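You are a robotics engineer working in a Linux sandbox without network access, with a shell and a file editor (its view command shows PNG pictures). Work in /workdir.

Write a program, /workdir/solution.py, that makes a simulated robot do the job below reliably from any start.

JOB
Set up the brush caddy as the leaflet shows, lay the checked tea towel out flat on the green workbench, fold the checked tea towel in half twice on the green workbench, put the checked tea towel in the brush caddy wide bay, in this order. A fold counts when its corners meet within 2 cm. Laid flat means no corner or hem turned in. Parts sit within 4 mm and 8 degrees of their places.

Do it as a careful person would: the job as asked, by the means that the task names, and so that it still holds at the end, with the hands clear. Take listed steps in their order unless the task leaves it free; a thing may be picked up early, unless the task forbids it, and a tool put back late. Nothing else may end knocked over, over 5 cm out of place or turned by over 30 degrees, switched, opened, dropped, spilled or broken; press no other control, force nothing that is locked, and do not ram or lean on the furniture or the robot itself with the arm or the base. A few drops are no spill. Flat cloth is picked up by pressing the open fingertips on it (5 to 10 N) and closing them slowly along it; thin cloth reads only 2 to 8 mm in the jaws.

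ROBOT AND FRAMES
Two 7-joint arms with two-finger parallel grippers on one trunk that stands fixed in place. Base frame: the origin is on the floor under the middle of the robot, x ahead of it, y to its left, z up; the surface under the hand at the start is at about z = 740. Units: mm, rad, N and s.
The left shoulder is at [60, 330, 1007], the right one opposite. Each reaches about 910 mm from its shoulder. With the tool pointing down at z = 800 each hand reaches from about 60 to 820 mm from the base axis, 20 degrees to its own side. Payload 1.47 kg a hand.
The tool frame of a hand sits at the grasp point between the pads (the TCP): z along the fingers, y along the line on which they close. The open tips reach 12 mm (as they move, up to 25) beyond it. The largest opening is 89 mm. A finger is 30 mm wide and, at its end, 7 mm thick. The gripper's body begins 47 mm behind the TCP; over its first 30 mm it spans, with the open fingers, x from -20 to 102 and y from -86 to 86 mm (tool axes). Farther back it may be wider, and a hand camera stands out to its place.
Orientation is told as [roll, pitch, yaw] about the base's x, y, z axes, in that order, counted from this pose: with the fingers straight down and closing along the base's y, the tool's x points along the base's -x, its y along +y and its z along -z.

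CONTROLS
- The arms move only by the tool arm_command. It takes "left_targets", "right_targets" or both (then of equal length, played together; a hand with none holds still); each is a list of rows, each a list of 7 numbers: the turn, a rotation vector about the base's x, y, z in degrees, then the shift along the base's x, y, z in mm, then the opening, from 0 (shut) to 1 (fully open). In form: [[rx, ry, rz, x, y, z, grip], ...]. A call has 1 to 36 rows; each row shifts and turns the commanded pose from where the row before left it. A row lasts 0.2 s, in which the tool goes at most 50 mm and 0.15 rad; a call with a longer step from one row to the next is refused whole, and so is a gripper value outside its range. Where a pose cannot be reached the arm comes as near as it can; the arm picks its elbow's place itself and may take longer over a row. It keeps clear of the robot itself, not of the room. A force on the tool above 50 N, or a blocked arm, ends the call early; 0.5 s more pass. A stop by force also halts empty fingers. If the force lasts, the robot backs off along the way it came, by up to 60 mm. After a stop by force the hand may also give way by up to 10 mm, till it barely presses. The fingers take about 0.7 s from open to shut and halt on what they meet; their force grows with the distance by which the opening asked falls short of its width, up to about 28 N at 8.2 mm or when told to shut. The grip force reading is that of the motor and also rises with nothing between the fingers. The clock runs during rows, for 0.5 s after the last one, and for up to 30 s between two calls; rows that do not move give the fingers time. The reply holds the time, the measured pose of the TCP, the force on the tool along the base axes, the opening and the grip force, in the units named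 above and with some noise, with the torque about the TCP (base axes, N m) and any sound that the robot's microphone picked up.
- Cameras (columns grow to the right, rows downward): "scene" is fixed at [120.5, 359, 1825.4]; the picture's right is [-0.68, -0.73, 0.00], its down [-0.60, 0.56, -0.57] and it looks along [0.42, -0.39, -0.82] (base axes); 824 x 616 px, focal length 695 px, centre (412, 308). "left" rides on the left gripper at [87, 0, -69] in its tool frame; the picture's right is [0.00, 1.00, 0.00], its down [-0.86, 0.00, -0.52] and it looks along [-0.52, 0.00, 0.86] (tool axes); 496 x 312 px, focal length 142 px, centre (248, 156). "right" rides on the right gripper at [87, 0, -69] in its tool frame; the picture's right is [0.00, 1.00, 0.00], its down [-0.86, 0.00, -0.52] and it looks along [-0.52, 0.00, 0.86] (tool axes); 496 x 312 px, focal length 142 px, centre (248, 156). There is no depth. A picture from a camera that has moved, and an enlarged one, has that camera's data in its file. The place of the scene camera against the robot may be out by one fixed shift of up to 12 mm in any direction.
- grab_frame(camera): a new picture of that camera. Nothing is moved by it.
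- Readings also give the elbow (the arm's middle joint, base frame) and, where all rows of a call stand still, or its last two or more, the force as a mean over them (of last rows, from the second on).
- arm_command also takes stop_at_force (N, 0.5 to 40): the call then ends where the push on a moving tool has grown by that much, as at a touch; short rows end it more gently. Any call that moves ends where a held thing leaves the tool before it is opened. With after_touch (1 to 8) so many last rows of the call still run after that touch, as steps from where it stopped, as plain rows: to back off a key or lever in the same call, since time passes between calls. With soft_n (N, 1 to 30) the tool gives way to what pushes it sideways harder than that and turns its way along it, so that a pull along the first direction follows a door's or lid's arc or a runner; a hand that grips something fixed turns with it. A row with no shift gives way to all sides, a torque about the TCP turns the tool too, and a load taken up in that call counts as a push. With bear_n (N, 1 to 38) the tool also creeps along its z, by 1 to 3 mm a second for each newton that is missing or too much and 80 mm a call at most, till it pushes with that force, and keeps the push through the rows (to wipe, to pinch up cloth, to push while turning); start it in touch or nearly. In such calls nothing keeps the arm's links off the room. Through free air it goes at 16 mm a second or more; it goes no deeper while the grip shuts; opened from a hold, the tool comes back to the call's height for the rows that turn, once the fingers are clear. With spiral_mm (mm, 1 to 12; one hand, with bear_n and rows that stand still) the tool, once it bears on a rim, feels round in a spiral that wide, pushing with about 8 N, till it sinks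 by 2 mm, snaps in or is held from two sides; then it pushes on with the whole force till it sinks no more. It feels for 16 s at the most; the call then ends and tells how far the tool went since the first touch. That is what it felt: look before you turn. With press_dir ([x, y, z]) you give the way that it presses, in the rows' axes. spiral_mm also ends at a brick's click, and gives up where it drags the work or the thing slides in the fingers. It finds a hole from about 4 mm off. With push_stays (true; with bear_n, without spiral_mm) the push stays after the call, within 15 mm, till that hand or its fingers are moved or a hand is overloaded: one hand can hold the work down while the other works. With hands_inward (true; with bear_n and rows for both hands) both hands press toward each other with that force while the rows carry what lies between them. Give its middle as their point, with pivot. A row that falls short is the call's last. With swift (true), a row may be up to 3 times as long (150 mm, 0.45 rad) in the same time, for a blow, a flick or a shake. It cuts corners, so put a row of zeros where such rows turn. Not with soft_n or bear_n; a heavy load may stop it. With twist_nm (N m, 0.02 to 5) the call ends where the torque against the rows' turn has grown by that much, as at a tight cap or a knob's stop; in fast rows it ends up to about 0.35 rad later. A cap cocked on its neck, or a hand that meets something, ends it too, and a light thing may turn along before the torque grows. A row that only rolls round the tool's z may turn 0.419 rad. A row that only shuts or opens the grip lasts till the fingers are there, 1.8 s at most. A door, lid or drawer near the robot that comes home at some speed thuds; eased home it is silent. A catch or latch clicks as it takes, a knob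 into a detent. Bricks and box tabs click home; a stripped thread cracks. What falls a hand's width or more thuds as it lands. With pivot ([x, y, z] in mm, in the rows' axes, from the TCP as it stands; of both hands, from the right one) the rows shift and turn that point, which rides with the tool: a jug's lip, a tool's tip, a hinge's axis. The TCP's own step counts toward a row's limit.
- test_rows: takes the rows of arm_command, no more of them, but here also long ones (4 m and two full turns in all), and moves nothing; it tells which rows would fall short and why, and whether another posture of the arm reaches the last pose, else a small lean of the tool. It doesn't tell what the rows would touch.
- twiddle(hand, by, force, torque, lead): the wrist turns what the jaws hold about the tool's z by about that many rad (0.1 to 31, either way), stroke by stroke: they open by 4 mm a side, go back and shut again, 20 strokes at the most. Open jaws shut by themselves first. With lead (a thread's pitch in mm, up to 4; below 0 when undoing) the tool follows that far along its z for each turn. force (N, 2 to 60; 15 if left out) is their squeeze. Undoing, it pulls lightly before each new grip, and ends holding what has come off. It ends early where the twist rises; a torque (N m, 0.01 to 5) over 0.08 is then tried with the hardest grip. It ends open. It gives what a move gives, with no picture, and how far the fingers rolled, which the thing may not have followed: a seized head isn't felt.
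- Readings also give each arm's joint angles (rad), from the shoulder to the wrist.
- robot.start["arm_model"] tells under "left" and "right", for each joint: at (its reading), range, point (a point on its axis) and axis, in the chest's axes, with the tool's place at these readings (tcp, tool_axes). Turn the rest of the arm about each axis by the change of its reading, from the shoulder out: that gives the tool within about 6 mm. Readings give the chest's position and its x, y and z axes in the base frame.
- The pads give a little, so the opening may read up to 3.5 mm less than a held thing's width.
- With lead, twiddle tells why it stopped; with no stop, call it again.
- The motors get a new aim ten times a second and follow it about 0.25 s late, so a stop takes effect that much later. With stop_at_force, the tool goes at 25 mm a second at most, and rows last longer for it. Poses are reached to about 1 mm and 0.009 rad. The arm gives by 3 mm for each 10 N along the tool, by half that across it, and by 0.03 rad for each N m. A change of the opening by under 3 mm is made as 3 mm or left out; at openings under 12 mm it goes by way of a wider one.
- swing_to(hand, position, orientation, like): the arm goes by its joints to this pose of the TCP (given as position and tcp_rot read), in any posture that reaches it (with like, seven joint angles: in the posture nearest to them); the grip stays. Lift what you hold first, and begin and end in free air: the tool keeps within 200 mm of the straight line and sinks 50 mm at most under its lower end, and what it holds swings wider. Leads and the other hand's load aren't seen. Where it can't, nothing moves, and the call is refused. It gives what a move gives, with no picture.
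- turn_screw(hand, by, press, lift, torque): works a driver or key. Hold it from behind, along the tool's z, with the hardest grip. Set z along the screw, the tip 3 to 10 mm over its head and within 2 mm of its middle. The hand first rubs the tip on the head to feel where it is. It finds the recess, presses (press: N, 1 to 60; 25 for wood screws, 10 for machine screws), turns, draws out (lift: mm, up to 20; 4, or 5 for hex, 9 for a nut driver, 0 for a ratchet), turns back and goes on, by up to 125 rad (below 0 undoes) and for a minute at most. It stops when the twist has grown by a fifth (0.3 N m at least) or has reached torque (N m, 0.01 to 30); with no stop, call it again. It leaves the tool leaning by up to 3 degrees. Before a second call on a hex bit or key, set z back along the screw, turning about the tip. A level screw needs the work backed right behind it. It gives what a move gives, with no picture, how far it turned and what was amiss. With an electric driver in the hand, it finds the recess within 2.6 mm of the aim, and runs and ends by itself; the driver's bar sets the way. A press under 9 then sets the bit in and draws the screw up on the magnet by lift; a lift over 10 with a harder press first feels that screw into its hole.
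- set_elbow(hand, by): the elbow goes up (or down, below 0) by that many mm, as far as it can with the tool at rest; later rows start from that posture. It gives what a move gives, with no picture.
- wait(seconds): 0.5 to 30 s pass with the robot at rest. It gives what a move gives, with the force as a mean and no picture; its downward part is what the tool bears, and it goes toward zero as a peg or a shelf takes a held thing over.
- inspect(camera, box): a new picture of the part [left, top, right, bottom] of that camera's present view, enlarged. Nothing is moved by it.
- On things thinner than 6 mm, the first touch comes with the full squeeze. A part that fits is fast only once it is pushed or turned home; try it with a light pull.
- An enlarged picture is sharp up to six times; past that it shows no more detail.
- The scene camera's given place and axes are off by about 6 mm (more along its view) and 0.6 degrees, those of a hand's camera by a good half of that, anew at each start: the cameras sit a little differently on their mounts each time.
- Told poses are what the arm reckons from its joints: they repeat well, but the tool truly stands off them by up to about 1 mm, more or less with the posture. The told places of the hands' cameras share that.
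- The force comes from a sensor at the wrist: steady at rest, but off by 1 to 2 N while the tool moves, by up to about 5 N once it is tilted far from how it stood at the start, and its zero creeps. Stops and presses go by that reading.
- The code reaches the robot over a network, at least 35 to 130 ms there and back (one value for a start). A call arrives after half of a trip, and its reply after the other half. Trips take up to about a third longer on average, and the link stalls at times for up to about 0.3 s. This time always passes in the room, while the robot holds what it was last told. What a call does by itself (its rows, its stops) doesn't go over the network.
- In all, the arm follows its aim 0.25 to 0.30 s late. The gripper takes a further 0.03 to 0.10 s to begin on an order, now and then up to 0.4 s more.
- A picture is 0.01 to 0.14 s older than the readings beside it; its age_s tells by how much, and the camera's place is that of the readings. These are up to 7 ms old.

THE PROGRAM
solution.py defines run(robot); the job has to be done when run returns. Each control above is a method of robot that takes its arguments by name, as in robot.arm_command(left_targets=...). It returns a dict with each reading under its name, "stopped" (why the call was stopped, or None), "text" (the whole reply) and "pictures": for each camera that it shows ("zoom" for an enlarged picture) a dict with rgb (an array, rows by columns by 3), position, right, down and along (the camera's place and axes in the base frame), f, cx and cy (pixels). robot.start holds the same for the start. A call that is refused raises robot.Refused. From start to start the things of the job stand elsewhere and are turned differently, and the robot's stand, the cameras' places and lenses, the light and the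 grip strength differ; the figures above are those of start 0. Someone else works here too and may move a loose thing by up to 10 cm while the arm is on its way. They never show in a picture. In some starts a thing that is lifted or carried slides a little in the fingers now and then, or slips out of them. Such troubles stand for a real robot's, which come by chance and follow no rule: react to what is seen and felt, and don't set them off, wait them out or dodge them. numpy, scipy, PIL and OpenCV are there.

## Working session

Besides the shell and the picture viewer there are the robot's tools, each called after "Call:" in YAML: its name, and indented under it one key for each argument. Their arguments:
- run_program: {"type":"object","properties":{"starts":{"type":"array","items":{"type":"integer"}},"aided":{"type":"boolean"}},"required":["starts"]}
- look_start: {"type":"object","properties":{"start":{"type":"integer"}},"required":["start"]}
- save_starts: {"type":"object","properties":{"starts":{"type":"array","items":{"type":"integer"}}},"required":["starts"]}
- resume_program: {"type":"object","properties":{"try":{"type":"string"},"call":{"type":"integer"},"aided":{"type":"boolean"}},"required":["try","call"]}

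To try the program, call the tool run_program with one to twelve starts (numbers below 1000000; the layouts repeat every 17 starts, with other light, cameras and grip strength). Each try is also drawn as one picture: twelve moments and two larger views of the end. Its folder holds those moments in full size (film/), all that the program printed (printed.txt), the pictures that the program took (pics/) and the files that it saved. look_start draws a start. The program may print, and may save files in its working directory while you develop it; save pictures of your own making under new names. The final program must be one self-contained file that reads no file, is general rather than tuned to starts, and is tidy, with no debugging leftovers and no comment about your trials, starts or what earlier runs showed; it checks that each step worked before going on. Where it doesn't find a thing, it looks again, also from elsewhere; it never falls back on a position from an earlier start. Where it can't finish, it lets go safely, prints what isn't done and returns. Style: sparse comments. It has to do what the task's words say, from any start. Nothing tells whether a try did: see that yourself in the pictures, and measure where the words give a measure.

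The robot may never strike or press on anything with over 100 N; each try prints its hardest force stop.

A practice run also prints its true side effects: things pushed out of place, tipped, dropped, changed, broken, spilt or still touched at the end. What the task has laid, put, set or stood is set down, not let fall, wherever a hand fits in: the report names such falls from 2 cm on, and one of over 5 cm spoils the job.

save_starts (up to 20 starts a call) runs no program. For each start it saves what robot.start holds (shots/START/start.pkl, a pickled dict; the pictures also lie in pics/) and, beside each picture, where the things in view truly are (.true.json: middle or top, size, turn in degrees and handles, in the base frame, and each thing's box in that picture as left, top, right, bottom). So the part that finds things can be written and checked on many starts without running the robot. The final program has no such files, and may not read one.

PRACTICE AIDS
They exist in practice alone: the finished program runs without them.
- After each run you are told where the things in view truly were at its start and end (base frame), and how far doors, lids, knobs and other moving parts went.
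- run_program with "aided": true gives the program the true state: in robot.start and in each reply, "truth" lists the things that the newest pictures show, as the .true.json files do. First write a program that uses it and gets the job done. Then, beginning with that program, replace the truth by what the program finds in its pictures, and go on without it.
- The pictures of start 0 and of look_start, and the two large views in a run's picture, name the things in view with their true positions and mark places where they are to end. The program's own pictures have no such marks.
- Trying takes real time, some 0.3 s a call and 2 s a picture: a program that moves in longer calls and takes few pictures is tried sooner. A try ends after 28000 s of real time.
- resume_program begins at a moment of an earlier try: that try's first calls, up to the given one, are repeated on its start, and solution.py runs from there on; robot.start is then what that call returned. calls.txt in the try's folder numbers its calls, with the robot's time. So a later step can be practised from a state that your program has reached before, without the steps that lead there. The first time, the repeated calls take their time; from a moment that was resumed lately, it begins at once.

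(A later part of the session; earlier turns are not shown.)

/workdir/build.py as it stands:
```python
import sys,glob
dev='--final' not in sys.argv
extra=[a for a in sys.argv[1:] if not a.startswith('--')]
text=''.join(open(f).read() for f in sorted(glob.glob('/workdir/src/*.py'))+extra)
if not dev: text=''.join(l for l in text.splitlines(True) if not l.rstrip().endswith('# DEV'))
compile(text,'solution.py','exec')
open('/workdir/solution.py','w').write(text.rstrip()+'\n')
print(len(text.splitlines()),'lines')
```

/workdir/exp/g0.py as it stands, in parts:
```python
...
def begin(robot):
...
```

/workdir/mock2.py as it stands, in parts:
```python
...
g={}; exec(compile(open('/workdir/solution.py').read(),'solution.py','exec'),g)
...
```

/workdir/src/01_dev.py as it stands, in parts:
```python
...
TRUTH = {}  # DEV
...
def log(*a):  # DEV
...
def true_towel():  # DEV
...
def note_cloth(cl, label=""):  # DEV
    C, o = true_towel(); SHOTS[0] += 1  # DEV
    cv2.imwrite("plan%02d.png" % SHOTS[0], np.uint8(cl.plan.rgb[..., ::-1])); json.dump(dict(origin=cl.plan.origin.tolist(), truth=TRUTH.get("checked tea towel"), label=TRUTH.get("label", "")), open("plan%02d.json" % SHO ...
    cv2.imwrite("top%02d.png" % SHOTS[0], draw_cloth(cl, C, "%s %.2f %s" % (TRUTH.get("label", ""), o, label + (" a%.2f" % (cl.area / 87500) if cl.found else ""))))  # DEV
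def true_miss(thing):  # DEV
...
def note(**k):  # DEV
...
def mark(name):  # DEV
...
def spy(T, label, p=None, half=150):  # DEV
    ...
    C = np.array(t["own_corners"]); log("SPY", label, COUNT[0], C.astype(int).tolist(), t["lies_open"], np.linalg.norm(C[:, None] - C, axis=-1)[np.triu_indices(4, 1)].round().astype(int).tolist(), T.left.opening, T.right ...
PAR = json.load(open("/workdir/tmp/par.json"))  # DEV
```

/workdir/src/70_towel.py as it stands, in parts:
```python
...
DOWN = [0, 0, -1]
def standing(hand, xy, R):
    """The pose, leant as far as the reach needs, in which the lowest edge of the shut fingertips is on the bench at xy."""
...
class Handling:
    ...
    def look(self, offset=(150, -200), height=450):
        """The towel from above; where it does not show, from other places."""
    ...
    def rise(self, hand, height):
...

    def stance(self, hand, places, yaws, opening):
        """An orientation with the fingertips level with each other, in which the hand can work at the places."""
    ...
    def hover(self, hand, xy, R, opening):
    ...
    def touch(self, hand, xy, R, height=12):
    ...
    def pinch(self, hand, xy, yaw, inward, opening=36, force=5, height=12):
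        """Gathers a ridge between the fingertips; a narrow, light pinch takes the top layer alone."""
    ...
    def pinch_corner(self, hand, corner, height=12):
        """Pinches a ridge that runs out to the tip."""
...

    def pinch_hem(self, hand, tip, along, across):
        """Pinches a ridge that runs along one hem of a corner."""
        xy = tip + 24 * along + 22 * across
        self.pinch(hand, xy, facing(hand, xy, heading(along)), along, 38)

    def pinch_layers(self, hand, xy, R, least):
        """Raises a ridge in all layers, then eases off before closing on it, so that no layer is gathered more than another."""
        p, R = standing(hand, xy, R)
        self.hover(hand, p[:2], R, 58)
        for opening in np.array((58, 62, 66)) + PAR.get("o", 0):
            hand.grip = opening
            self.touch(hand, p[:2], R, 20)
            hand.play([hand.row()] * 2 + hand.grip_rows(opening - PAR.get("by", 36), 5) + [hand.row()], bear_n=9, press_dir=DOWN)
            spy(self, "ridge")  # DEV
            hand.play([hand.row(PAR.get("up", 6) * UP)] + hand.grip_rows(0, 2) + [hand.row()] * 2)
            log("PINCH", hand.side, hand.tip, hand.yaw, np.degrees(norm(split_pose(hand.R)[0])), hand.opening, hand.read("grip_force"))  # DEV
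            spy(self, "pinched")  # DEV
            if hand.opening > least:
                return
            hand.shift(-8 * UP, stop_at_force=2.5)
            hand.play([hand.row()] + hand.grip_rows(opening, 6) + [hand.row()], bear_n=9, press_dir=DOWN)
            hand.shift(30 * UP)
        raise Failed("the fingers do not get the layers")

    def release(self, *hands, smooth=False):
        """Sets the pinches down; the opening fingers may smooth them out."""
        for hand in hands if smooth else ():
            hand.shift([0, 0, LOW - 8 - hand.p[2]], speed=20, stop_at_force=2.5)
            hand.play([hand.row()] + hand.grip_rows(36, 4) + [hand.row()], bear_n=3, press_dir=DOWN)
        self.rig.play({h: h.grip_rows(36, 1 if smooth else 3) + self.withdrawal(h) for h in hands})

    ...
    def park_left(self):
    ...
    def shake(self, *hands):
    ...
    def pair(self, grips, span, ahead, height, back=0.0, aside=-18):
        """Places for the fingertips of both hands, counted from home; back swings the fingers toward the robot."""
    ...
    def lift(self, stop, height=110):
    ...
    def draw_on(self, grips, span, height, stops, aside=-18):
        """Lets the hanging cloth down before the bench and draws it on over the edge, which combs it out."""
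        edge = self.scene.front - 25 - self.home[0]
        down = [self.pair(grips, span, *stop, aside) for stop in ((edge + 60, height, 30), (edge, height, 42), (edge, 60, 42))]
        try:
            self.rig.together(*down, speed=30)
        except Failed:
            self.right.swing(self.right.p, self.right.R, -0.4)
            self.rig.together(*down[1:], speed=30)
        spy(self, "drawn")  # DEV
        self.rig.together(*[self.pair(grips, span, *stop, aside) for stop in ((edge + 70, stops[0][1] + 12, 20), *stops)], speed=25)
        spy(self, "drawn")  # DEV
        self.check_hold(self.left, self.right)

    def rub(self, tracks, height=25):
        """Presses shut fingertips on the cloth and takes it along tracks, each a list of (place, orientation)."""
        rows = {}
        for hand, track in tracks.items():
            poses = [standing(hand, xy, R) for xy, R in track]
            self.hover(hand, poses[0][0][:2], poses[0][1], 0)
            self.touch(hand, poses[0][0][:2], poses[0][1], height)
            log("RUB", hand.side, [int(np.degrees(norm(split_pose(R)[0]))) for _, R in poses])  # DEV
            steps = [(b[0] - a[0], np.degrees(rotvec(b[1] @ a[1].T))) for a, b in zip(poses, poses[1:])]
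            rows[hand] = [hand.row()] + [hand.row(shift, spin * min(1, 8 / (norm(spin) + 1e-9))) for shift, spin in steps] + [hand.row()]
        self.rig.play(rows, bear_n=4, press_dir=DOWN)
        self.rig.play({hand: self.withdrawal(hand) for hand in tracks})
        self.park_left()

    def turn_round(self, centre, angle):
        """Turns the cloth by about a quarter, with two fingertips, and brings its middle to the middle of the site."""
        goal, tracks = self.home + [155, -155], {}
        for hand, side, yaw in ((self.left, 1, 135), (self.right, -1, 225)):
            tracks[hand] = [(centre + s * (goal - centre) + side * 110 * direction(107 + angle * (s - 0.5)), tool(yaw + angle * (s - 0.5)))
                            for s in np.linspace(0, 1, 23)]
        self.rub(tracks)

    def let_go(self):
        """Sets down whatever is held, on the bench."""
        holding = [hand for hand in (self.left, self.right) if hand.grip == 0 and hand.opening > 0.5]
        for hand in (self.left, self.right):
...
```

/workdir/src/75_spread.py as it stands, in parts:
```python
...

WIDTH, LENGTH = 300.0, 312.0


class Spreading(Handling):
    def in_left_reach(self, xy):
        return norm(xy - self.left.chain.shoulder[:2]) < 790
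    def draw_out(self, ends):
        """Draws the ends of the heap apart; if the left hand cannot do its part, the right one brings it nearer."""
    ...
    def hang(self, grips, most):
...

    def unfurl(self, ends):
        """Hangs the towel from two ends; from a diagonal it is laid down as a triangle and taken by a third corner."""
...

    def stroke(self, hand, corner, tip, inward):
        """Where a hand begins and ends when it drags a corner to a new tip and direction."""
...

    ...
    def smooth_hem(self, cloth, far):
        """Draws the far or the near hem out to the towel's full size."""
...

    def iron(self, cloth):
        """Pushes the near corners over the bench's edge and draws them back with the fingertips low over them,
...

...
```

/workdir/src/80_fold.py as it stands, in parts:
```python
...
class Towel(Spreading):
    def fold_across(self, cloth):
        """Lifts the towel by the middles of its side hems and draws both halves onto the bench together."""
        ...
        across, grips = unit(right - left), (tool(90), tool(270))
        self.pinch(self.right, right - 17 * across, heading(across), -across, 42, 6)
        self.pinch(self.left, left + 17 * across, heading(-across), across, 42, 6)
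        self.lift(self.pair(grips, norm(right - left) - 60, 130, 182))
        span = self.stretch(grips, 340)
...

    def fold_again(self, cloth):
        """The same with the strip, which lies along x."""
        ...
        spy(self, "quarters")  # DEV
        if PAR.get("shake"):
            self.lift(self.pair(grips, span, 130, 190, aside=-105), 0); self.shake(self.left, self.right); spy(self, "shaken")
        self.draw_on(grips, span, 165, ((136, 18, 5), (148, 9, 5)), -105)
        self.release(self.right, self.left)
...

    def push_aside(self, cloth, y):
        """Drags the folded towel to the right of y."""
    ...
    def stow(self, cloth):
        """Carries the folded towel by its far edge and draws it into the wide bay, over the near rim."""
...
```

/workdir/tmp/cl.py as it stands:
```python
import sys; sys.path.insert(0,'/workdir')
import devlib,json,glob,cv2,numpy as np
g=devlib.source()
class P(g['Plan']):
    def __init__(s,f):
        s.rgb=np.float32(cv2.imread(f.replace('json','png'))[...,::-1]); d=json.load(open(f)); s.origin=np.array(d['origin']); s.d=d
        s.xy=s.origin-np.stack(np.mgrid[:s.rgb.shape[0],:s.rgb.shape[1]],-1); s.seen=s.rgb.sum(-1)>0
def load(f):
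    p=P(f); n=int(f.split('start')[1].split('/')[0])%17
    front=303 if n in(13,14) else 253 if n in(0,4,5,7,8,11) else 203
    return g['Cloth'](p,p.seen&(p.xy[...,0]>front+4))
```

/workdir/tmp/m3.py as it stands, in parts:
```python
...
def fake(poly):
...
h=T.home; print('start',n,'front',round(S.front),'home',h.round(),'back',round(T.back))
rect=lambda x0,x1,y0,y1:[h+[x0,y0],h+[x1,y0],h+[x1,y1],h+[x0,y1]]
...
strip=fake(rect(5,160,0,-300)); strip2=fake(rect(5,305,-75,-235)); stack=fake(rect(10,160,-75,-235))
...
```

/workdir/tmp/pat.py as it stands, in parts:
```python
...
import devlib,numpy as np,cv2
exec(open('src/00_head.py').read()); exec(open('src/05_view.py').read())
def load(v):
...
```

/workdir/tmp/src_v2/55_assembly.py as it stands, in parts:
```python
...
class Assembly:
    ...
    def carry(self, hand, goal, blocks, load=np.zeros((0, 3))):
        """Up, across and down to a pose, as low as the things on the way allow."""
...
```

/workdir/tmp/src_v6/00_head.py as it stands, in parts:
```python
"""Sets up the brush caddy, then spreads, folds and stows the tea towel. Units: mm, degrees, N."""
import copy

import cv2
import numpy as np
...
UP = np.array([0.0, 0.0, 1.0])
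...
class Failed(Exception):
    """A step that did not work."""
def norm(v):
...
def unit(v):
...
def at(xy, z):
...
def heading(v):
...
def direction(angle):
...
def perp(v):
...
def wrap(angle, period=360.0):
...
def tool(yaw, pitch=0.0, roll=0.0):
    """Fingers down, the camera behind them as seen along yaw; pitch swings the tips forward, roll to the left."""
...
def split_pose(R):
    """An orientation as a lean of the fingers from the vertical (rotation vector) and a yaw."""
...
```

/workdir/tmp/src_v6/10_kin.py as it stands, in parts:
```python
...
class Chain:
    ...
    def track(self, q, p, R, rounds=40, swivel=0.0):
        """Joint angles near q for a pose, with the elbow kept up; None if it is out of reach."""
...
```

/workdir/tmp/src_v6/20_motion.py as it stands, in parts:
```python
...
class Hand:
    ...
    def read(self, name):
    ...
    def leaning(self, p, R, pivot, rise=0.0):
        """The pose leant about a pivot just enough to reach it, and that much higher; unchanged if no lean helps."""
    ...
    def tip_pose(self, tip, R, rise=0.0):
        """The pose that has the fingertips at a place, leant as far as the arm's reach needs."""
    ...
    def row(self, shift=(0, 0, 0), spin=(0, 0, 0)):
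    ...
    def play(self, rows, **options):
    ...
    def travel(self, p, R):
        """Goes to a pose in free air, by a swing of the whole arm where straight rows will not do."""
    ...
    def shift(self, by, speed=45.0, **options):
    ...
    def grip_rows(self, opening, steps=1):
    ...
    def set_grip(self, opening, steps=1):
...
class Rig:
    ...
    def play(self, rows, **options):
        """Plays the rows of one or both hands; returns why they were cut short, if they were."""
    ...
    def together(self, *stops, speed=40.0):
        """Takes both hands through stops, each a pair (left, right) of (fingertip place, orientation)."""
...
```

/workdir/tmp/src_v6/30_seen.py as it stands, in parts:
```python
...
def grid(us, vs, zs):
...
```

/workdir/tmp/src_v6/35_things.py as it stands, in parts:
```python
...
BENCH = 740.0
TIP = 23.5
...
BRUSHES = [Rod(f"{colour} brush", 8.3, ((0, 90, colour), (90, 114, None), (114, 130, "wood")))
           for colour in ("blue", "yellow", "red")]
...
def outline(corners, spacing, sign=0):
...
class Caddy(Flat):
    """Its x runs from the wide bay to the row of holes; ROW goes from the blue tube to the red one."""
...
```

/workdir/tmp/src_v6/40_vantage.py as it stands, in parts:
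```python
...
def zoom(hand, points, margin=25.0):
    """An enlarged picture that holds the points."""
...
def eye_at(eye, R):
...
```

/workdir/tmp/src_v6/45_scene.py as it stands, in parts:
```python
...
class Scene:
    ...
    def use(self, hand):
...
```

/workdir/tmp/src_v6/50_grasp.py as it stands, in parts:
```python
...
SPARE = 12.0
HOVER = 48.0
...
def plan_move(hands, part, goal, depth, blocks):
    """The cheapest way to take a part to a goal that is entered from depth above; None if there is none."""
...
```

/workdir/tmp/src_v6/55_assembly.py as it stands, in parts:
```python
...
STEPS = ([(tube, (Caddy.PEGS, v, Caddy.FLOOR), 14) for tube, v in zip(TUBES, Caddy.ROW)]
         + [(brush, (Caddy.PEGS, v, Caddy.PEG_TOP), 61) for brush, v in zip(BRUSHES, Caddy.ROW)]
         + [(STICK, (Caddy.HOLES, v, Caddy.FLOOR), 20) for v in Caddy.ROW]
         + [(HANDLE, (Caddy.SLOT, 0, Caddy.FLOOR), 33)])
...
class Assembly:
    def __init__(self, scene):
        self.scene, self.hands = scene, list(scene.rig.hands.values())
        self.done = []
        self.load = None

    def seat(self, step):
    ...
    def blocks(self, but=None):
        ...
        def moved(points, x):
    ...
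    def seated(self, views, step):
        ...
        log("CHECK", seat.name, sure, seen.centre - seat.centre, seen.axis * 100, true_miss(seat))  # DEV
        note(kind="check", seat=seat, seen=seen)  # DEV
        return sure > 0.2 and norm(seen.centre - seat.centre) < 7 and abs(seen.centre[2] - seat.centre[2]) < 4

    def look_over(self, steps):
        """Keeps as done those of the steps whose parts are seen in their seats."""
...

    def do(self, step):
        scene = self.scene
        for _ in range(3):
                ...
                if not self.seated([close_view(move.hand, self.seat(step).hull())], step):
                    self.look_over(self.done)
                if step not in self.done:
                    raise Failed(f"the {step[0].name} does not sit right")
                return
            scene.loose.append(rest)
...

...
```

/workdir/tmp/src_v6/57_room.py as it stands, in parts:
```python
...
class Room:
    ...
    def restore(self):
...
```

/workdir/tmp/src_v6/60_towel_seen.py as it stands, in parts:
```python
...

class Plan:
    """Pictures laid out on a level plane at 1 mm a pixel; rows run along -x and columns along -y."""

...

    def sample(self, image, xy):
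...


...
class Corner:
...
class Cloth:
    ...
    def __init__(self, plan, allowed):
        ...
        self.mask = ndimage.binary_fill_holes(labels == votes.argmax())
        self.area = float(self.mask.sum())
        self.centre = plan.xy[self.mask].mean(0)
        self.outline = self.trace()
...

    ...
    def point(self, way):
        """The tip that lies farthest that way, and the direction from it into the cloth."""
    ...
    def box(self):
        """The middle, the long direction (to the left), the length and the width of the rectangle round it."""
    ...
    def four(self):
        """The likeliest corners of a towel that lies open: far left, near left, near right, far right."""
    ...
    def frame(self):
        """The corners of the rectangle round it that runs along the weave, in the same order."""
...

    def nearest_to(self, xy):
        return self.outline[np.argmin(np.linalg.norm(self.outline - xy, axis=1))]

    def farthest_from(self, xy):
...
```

```bash
cd /workdir && cp -r src tmp/src_v7 && python3 - <<'EOF'
import re
def sub(f,a,b,n=1):
    s=open(f).read(); assert s.count(a)>=1,(f,a); open(f,'w').write(s.replace(a,b) if n==0 else s.replace(a,b,n))
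def cut(f,a,b,new):
    s=open(f).read(); i=s.index(a); j=s.index(b,i) if b else len(s); open(f,'w').write(s[:i]+new+s[j:])

# ---- assembly: centring
f='src/55_assembly.py'
sub(f,"""        self.done = []
        self.load = None
""","""        self.done, self.offsets = [], {}
        self.load = None
""")
sub(f,"""        note(kind="check", seat=seat, seen=seen)  # DEV
""","""        note(kind="check", seat=seat, seen=seen)  # DEV
        if step[0] in BRUSHES:
            self.offsets[step] = at(seen.head - seat.head, 0)
""")
sub(f,"""    def do(self, step):
""","""    def centre_brushes(self):
        \"\"\"Slides the brushes that stand off the middle of their tubes back to it.\"\"\"
        for step, offset in self.offsets.items():
            seat = self.seat(step)
            move = step in self.done and norm(offset) > 2.2 and plan_move(self.hands, seat, seat, 0, self.blocks(step))
            if move:
                log("CENTRE", seat.name, offset)  # DEV
                hand, (p, R) = self.scene.use(move.hand), move.place
                hand.grip = seat.width + SPARE
                carry(hand, (p + offset + HOVER * UP, R), self.blocks())
                if not hand.move(p + offset, stop_at_force=4):
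                    hand.set_grip(seat.width - 9, 2)
                    hand.move(hand.p + 1.5 * UP, p + 1.5 * UP)
                    hand.shift(-4 * UP, speed=1, stop_at_force=2)
                self.let_go(hand, seat)

    def do(self, step):
""")
sub(f,"""                self.look_over(self.done)
                if len(self.done) == len(STEPS):
""","""                self.look_over(self.done)
                self.centre_brushes()
                if len(self.done) == len(STEPS):
""")

# ---- seeing
f='src/60_towel_seen.py'
sub(f,"""class Plan:
""","""WIDTH, LENGTH = 300.0, 312.0


class Plan:
""")
sub(f,"""        self.area = float(self.mask.sum())
""","""        self.share = self.mask.sum() / WIDTH / LENGTH
""")
sub(f,"""    def nearest_to(self, xy):
        return self.outline[np.argmin(np.linalg.norm(self.outline - xy, axis=1))]
""","""    def bow(self, a, b):
        \"\"\"How far the outline strays from the straight line, on its way anticlockwise from one corner to another.\"\"\"
        n = len(self.outline)
        first, last = (np.argmin(np.linalg.norm(self.outline - corner.tip, axis=1)) for corner in (a, b))
        points = self.outline[(first + np.arange((last - first) % n + 1)) % n]
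        return np.abs((points - a.tip) @ perp(unit(b.tip - a.tip))).max()

    def flaws(self):
        \"\"\"How far each of the four corners, with its hems, is from lying flat; up to 1 is good.\"\"\"
        corners = self.four()
        bows = [self.bow(corners[k - 1], corners[k]) / 7.5 for k in range(4)]
        return np.array([max(1 - 3 * (corner.score + 0.05), bows[k], bows[k - 3]) for k, corner in enumerate(corners)])

    def cleanest_hem(self, ahead):
        \"\"\"The two corners of a hem that lies free, best one across from what is amiss; ahead favours the far one.\"\"\"
        amiss, hems = unit(self.frame().mean(0) - self.centre), []
        for a in self.corners:
            for b in self.corners:
                along = unit(b.tip - a.tip)
                if (min(a.score, b.score) > -0.35 and 255 < norm(b.tip - a.tip) < 335 and self.bow(a, b) < 35
                        and a.hems[0] @ along > 0.85 and b.hems[1] @ along < -0.85):
                    hems.append((a.score + b.score - self.bow(a, b) / 50 + 0.25 * perp(along) @ amiss + ahead * along[1], a, b))
        return max(hems, key=lambda hem: hem[0])[1:] if hems else None
""")
sub('src/01_dev.py','" a%.2f" % (cl.area / 87500)','" a%.2f" % cl.share')
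sub('src/01_dev.py','PAR = json.load(open("/workdir/tmp/par.json"))  # DEV\n','')

# ---- handling
f='src/70_towel.py'
cut(f,"    def pinch_hem(","    def release(",'''    def pinch_hem(self, hand, tip, along, across):
        """Pinches a ridge that runs along the hem that leads from a corner to the other hand."""
        self.pinch(hand, tip + 24 * along + 22 * across, heading(along) + 180 * (hand is self.left), along, 38)

    def pinch_layers(self, hand, xy, R, least):
        """Raises a ridge in all layers, then eases off before closing on it, so that its two sides stay equal."""
        p, R = standing(hand, xy, R)
        self.hover(hand, p[:2], R, 43)
        for opening in (43, 47, 51):
            hand.grip = opening
            self.touch(hand, p[:2], R, 20)
            hand.play([hand.row()] * 2 + hand.grip_rows(opening - 27, 5) + [hand.row()], bear_n=9, press_dir=DOWN)
            hand.play([hand.row(5 * UP)] + hand.grip_rows(0, 2) + [hand.row()] * 2)
            log("PINCH", hand.side, hand.tip, hand.yaw, np.degrees(norm(split_pose(hand.R)[0])), hand.opening, hand.read("grip_force"))  # DEV
            if hand.opening > least:
                return
            hand.shift(-8 * UP, stop_at_force=2.5)
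            hand.play([hand.row()] + hand.grip_rows(opening, 6) + [hand.row()], bear_n=9, press_dir=DOWN)
            hand.shift(30 * UP)
        raise Failed("the fingers do not get the layers")

''')
sub(f,'''        spy(self, "drawn")  # DEV
''','',0)
sub(f,'''            poses = [standing(hand, xy, R) for xy, R in track]
''','''            poses = [standing(hand, xy, R) for xy, R in track]
            tips = [p + TIP * R[:, 2] - at(xy, 0) for (p, R), (xy, _) in zip(poses, track)]
            poses = [(p + at(R @ track[0][1].T @ tips[0] - tip, 0), leant) for (p, leant), tip, (_, R) in zip(poses, tips, track)]
''')
cut(f,"    def turn_round(","    def let_go(",'''    def turn_round(self, cloth, angle, goal):
        """Turns the cloth by up to about a quarter, with two fingertips, and brings its middle to the goal."""
        inside, tracks = ndimage.distance_transform_edt(cloth.mask), {}
        first = max(107 - angle / 2 - np.array([0, 9, 18, 27]),
                    key=lambda a: min(25, *cloth.plan.sample(inside, cloth.centre + np.outer([110, -110], direction(a)))))
        for hand, radius, yaw in ((self.left, 110, 28), (self.right, -110, 118)):
            tracks[hand] = [(cloth.centre + s * (goal - cloth.centre) + radius * direction(first + s * angle),
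                             tool(first + s * angle + yaw)) for s in np.linspace(0, 1, 23)]
        self.rub(tracks)

''')

# ---- spreading
f='src/75_spread.py'
sub(f,"WIDTH, LENGTH = 300.0, 312.0\n\n\n","")
cut(f,"    def unfurl(","    def stroke(",'''    def pull_open(self, cloth):
        """Lifts the towel by one layer of its near right corner, shakes it out and lays it down lengthwise."""
        hand, (tip, inward) = self.right, cloth.point(direction(225))
        self.pinch_corner(hand, Corner(tip, [inward] * 2, 0), 25)
        poses = [hand.tip_pose(at(self.home + [110, -aside], BENCH + height), tool(90))
                 for aside, height in ((110, 150), (110, 420), (30, 390), (330, 60), (350, 15))]
        hand.move(hand.leaning(hand.p + 80 * UP, hand.R, hand.p), *poses[:2], speed=30)
        self.shake(hand)
        hand.move(*poses[2:], speed=30)
        self.release(hand)

    def lay(self, span):
        """Lays down the towel that hangs from one hem."""
        far = min(305, self.back - 50 - self.home[0])
        self.draw_on((tool(90), tool(90)), span, 325, ((far, 45, 5), (far - 10, 22, 5), (far - 28, 9, 5)))
        self.release(self.right, self.left, smooth=True)
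        self.park_left()

    def unfurl(self, ends):
        """Hangs the towel from two ends; from a diagonal it is laid down as a triangle and taken by a third corner."""
        left, right = self.left, self.right
        self.pinch_corner(right, ends[1], 25)
        if ends[0].score > -0.3:
            self.pinch_hem(left, ends[0].tip, *sorted(ends[0].hems, key=lambda hem: -hem[0]))
        else:
            self.pinch_corner(left, ends[0], 25)
        grips = tool(120), tool(90)
        span = self.hang(grips, 430)
        if span > 310:
            far = min(300, self.back - 45 - self.home[0])
            self.rig.together(*[self.pair(grips, span - 6, *stop)
                                for stop in ((far, 230), (far - 105, 165), (far - 255, 42), (far - 280, 12))])
            self.release(right)
            head = left.tip[:2]
            cloth = self.look((170, -260), 340)
            tip, inward = cloth.point(unit(perp(cloth.farthest_from(head) - head)))
            if not 190 < norm(tip - head) < 320:
                raise Failed("no corner came free")
            near = [c for c in cloth.corners if c.score > -0.4 and norm(c.tip - tip) < 70 and c.inward @ inward > 0.8]
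            corner = max(near, key=lambda c: norm(c.tip - head),
                         default=Corner(tip, [direction(heading(inward) + a) for a in (45, -45)], 0))
            self.pinch_hem(right, corner.tip, *sorted(corner.hems, key=lambda hem: -hem[1]))
            mark("open")  # DEV
            span = self.hang((tool(90), tool(90)), 340)
        self.lay(span)

    def rehang(self, right, left):
        """Hangs the towel from the corners of its far hem and lays it down anew."""
        self.pinch_hem(self.right, right.tip, *right.hems)
        self.pinch_hem(self.left, left.tip, *left.hems[::-1])
        self.lay(self.hang((tool(90), tool(90)), 340))

''')
cut(f,"    def iron(",None,'''    def improve(self, cloth, done):
        """Takes the next step toward a flat towel and returns its name."""
        last, flaws = done[-1], cloth.flaws()
        smoothed = sum(1 for _ in itertools.takewhile(lambda step: step in ("far", "near"), done[::-1]))
        if last == "fold" or done[-3:] == ["failed"] * 3:
            mark("pull")  # DEV
            self.pull_open(cloth)
            return "draw"
        if last in ("unfurl", "rehang", "far", "near") and cloth.share > (0.75, 0.8, 0.94, 0.96, np.inf)[smoothed]:
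            if smoothed < 2 or flaws.max() < 3.5:
                far = smoothed == 0 or (smoothed > 1 and flaws[::3].sum() > flaws[1:3].sum())
                mark("far" if far else "near")  # DEV
                self.smooth_hem(cloth, far)
                return "far" if far else "near"
        stuck = cloth.share < 0.75 and [step for step in done if step != "turn"][-2:] == ["rehang"] * 2
        hem = cloth.cleanest_hem(0.5 if last == "turn" else 0.1) if cloth.share > 0.55 and not stuck else None
        if hem and done[-3:] != ["turn"] * 3:
            angle = wrap(90 - heading(hem[1].tip - hem[0].tip))
            log("HEM", hem[0].tip, hem[0].score, hem[1].tip, hem[1].score, angle)  # DEV
            if abs(angle) < 30 and self.in_left_reach(hem[1].tip) and last != "failed":
                mark("rehang")  # DEV
                self.rehang(*hem)
                return "rehang"
            mark("turn")  # DEV
            self.turn_round(cloth, np.clip(angle, -100, 100), np.minimum(self.home + [140, -150], 425))
            return "turn"
        ends = cloth.ends()
        log("ENDS", *[v for c in ends for v in (c.tip, c.score)])  # DEV
        if last != "draw" or not self.in_left_reach(ends[0].tip):
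            mark("draw")  # DEV
            return "draw" if self.draw_out(ends) else "fetch"
        mark("tri")  # DEV
        self.unfurl(ends)
        return "unfurl"

    def spread(self, state):
        """Returns the towel as seen lying flat; state is "heap" or "fold"."""
        done = [state]
        for _ in range(50):
            cloth = self.look()
            log("FOUR", cloth.share, cloth.flaws(), done[-1])  # DEV
            if cloth.share >= 0.975 and cloth.flaws().max() < 1 + 0.1 * done.count("rehang"):
                return cloth
            if self.rig.reply["clock"] > TRUTH.get("until", 1e9): break  # DEV
            try:
                done.append(self.improve(cloth, done))
            except Failed as trouble:
                log("TROUBLE", trouble)  # DEV
                print(f"Looking again: {trouble}.")
                done.append("failed")
                self.let_go()
        raise Failed("the towel does not lie flat")


''')
sub('src/00_head.py',"import copy\n","import copy\nimport itertools\n")

# ---- folding
f='src/80_fold.py'
sub(f,'''        self.pinch(self.right, right - 17 * across, heading(across), -across, 42, 6)
        self.pinch(self.left, left + 17 * across, heading(-across), across, 42, 6)
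''','''        for hand, middle, inward in ((self.right, right, -across), (self.left, left, across)):
            xy = middle + 16 * inward
            self.pinch_layers(hand, xy, self.stance(hand, [xy, xy + 15 * inward], [heading(-inward)], 43), 1.5)
''')
sub(f,'''        if PAR.get("shake"):
            self.lift(self.pair(grips, span, 130, 190, aside=-105), 0); self.shake(self.left, self.right); spy(self, "shaken")
''','')
sub(f,"((136, 18, 5), (148, 9, 5)), -105","((136, 18, 18), (148, 9, 18)), -105")
EOF
cat > exp/v1.py <<'EOF'
def close(T,xy,h=230):
    hand=T.right; T.rise(hand,150); eye=at(xy,BENCH+h); hand.travel(*hand.leaning(*eye_at(eye,tool(180,-13)),eye)); TRUTH['tag']='close'
    zoom(hand,at(xy,BENCH)+grid([-90,90],[-100,100],0),5); TRUTH['tag']=''; true_towel()
def say(label):
    t=TRUTH['checked tea towel']; C=np.array(t['own_corners']); D=np.linalg.norm(C[:,None]-C,axis=-1)[np.triu_indices(4,1)]
    log("SAY",label,t['lies_open'],D.round().astype(int).tolist(),(C[:,2]-740).round().astype(int).tolist())
def folds(T,cl):
    say('flat')
    mark('fold1'); T.fold_across(cl); cl=T.look(); say('fold1 %d %d'%cl.box()[2:])
    mark('spin'); T.turn_round(cl,180-heading(cl.box()[1]),T.home+[155,-155]); cl=T.look(); say('spin %d %d'%cl.box()[2:])
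    mark('fold2'); T.fold_again(cl); cl=T.look(); close(T,cl.centre); say('fold2 %d %d'%cl.box()[2:]); return cl
def finish(rig,S,R,T,cl):
    mark('restore'); T.push_aside(cl,S.caddy.xy[1]-R.moved['caddy']-185); R.restore(); T.park_left(); cl=T.look(); say('before')
    mark('stow'); T.stow(cl); close(T,S.caddy.point([Caddy.BAY,0,0])[:2],330); say('stowed')
EOF
cat > exp/v2.py <<'EOF'
@guard
def run(robot):
    rig,S,R,T=begin(robot); t0=rig.reply['clock']; TRUTH['until']=t0+620; state='heap'
    while True:
        cl=T.spread(state); state='fold'
        try: cl=folds(T,cl)
        except Failed as e: log("TROUBLE",e); T.let_go(); continue
        if rig.reply['clock']>t0+400: break
    finish(rig,S,R,T,cl)
EOF
python3 build.py exp/g0.py exp/v1.py exp/v2.py
cat > tmp/m4.py <<'EOF'
exec(open('/workdir/tmp/m3.py').read().split("T.pinch_layers.__func__")[0])
T.look=lambda *a:tri
narrow=fake([h+[-10,-15],h+[-10,-215],h+[290,-225],h+[280,-15]])
goal=np.minimum(h+[140,-150],425)
for a in (90,-90,20): step('turn %d'%a,lambda:T.turn_round(narrow,a,goal)); step('turnfull',lambda:T.turn_round(full,a,goal))
o=goal-h; far=fake(rect(max(o[0]-150,S.front-h[0]+3),o[0]+150,0,-300)); hem=far.cleanest_hem(.5); print([c.tip.round() for c in hem],T.in_left_reach(hem[1].tip),far.flaws().round(1))
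step('rehang',lambda:T.rehang(*hem)); step('pull',lambda:T.pull_open(stack))
pl=T.pinch_layers; T.pinch_layers=lambda a,b,c,d:pl(a,b,c,1)
step('fold1',lambda:T.fold_across(full)); step('spin',lambda:T.turn_round(strip,90,h+[155,-155])); step('fold2',lambda:T.fold_again(strip2))
g['LOG'].flush(); L=[l for l in open('log.txt') if l.startswith('DUET')]
print('least gap',min(float(l.split()[-1]) for l in L),'bad',sum('False' in l for l in L),'of',len(L),[l.strip() for l in open('log.txt') if l.startswith('PINCH')])
EOF
for s in 0 15 13; do python3 mock2.py $s tmp/m4.py 2>&1 | tr '\n' ';'; echo; done
```

```text
2432 lines
start 0 front 252 home [ 285. -245.] back 677;turn 90 ok 24s;turnfull ok 20s;turn -90 ok 18s;turnfull ok 20s;turn 20 ok 18s;turnfull ok 18s;[array([ 575., -545.]), array([ 575., -245.])] True [0.2 0.2 0.2 0.2];rehang ok 43s;pull ok 25s;fold1 ok 35s;spin ok 20s;fold2 ok 31s;least gap 26.12 bad 0 of 41 ['PINCH right [553.0, -521.0, 742.5] 89.98 0.0 2.0 0.1', 'PINCH left [553.0, -285.6, 744.5] 90.01 24.0 2.0 0.1', 'PINCH right [314.3, -460.7, 742.8] -135.0 9.0 2.0 0.1', 'PINCH right [437.5, -529.0, 747.5] -90.0 0.0 2.0 0.1', 'PINCH left [437.5, -261.0, 747.5] 90.0 0.0 2.0 0.1', 'PINCH right [440.0, -449.2, 747.9] 90.0 10.0 2.0 0.1', 'PINCH left [440.0, -349.0, 750.6] 90.0 30.0 2.0 0.1'];
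start 15 front 201 home [ 262. -245.] back 616;turn 90 ok 23s;turnfull ok 20s;turn -90 ok 18s;turnfull ok 20s;turn 20 ok 18s;turnfull ok 18s;[array([ 552., -545.]), array([ 552., -245.])] True [0.2 0.2 0.2 0.2];rehang ok 43s;pull ok 25s;fold1 ok 35s;spin ok 20s;fold2 ok 32s;least gap 26.12 bad 0 of 44 ['PINCH right [530.0, -521.0, 742.5] 89.98 0.0 2.0 0.1', 'PINCH left [530.0, -283.3, 743.7] 90.01 18.0 2.0 0.1', 'PINCH right [288.8, -463.2, 743.7] -135.0 18.0 2.0 0.1', 'PINCH right [414.5, -529.0, 747.5] -90.0 0.0 2.0 0.1', 'PINCH left [414.5, -261.0, 747.5] 90.0 0.0 2.0 0.1', 'PINCH right [417.0, -449.2, 747.9] 90.0 10.0 2.0 0.1', 'PINCH left [417.0, -349.0, 750.6] 90.0 30.0 2.0 0.1'];
start 13 front 300 home [ 325. -245.] back 731;turn 90 ok 23s;turnfull ok 20s;turn -90 ok 18s;turnfull ok 20s;turn 20 ok 18s;turnfull ok 18s;[array([ 575., -545.]), array([ 575., -245.])] True [0.2 0.2 0.2 0.2];rehang ok 42s;pull ok 24s;fold1 ok 35s;spin ok 20s;fold2 ok 31s;least gap 26.12 bad 0 of 40 ['PINCH right [553.0, -521.0, 742.5] 89.98 0.0 2.0 0.1', 'PINCH left [553.0, -285.6, 744.5] 90.01 24.0 2.0 0.1', 'PINCH right [352.0, -463.0, 742.5] -135.0 0.0 2.0 0.1', 'PINCH right [477.5, -529.0, 747.5] -90.0 0.0 2.0 0.1', 'PINCH left [477.5, -273.5, 747.6] 90.0 6.0 2.0 0.1', 'PINCH right [480.0, -449.2, 747.9] 90.0 10.0 2.0 0.1', 'PINCH left [480.0, -349.0, 750.6] 90.0 30.0 2.0 0.1'];
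```

```bash
cd /workdir/tmp && cat > hm.py <<'EOF'
from cl import *
import sys
ims=[]
for f in sorted(glob.glob('/workdir/runs/07[79]*/plan*.json')):
    d=json.load(open(f)); t=d['truth']
    if not t or t['lies_open']<0.55: continue
    c=load(f)
    if not c.found: continue
    hem=c.cleanest_hem(.1); C=np.array(t['own_corners'])[:,:2]
    ok=hem and [(int(np.linalg.norm(C-k.tip,axis=1).argmin()),int(np.linalg.norm(C-k.tip,axis=1).min())) for k in hem]
    ims.append((f.split('/')[-2].replace('_start','_')+' '+f[-7:-5],round(float(c.share),2),ok,hem and int(g['wrap'](90-g['heading'](hem[1].tip-hem[0].tip))),c.flaws().round(1).tolist()))
print(len(ims),'none',sum(i[2] is None for i in ims),'false',sum(i[2] is not None and max(i[2][0][1],i[2][1][1])>15 for i in ims))
for i in ims:
    if i[2] is None or max(i[2][0][1],i[2][1][1])>15 or i[1]>.95: print(i)
EOF
python3 hm.py
```

```text
98 none 11 false 11
('077_0 03', 0.52, None, None, [6.8, 4.0, 4.0, 6.8])
('077_0 04', 0.84, [(3, 26), (0, 0)], 177, [3.8, 2.5, 1.3, 2.3])
('077_0 10', 0.8, [(3, 25), (0, 1)], -6, [1.9, 2.3, 2.3, 1.9])
('077_0 11', 0.76, [(3, 25), (0, 1)], -8, [3.3, 3.3, 2.1, 1.7])
('077_0 12', 0.76, [(3, 26), (0, 1)], -8, [3.3, 3.3, 2.1, 1.6])
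('077_0 22', 0.76, [(3, 25), (0, 1)], -8, [3.3, 3.3, 2.1, 1.6])
('077_0 23', 0.76, [(3, 25), (0, 0)], -8, [3.3, 3.3, 2.1, 1.7])
('077_14 13', 0.98, [(0, 0), (1, 1)], -88, [0.6, 0.4, 0.5, 0.6])
('077_4 05', 0.89, None, None, [3.8, 3.8, 1.2, 3.8])
('077_4 06', 0.94, None, None, [2.2, 3.8, 3.1, 3.8])
('077_4 07', 0.61, None, None, [3.8, 3.8, 3.2, 3.8])
('077_4 10', 0.87, None, None, [3.8, 3.8, 2.9, 3.8])
('077_4 11', 0.97, [(0, 3), (3, 9)], 84, [1.0, 3.8, 2.8, 1.0])
('077_4 13', 0.97, [(0, 4), (3, 7)], 84, [0.8, 3.8, 2.3, 0.8])
('077_8 04', 0.81, None, None, [3.8, 1.6, 2.1, 3.8])
('077_8 05', 0.91, [(2, 2), (3, 64)], -111, [1.7, 1.7, 3.4, 3.8])
('077_8 06', 0.91, [(2, 1), (3, 65)], -5, [1.8, 3.2, 3.8, 1.8])
('077_8 07', 0.67, [(2, 1), (3, 63)], 6, [3.3, 1.6, 3.8, 3.3])
('077_8 08', 0.88, [(2, 2), (3, 64)], 6, [1.6, 1.0, 2.1, 0.8])
('077_8 09', 0.65, None, None, [3.8, 1.0, 4.6, 4.6])
('077_8 13', 0.65, None, None, [3.8, 3.8, 1.8, 3.8])
('079_0 06', 1.0, [(0, 0), (1, 3)], -85, [0.3, 0.3, 0.5, 0.5])
('079_13 07', 1.0, [(1, 1), (2, 2)], -171, [1.1, 0.6, 0.5, 0.5])
('079_14 07', 0.97, [(1, 0), (2, 0)], 179, [2.5, 0.7, 0.8, 2.5])
('079_7 06', 0.68, None, None, [2.2, 3.8, 2.1, 2.2])
('079_7 07', 0.79, None, None, [14.8, 4.0, 4.0, 14.8])
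('079_7 08', 0.79, None, None, [3.8, 4.0, 4.0, 2.7])
('079_8 08', 0.66, [(1, 2), (0, 35)], -1, [2.0, 2.0, 0.5, 1.5])
```

```bash
cd /workdir && python3 - <<'EOF'
f='src/75_spread.py'; s=open(f).read()
a='''        hem = cloth.cleanest_hem(0.5 if last == "turn" else 0.1) if cloth.share > 0.55 and not stuck else None
'''
b='''        ahead = 0.5 if last == "turn" else -0.1 if "rehang" in done[-5:] else 0.1
        hem = cloth.cleanest_hem(ahead) if cloth.share > 0.55 and not stuck else None
'''
assert a in s; open(f,'w').write(s.replace(a,b))
EOF
python3 build.py exp/g0.py exp/v1.py exp/v2.py
```

```text
2433 lines
```

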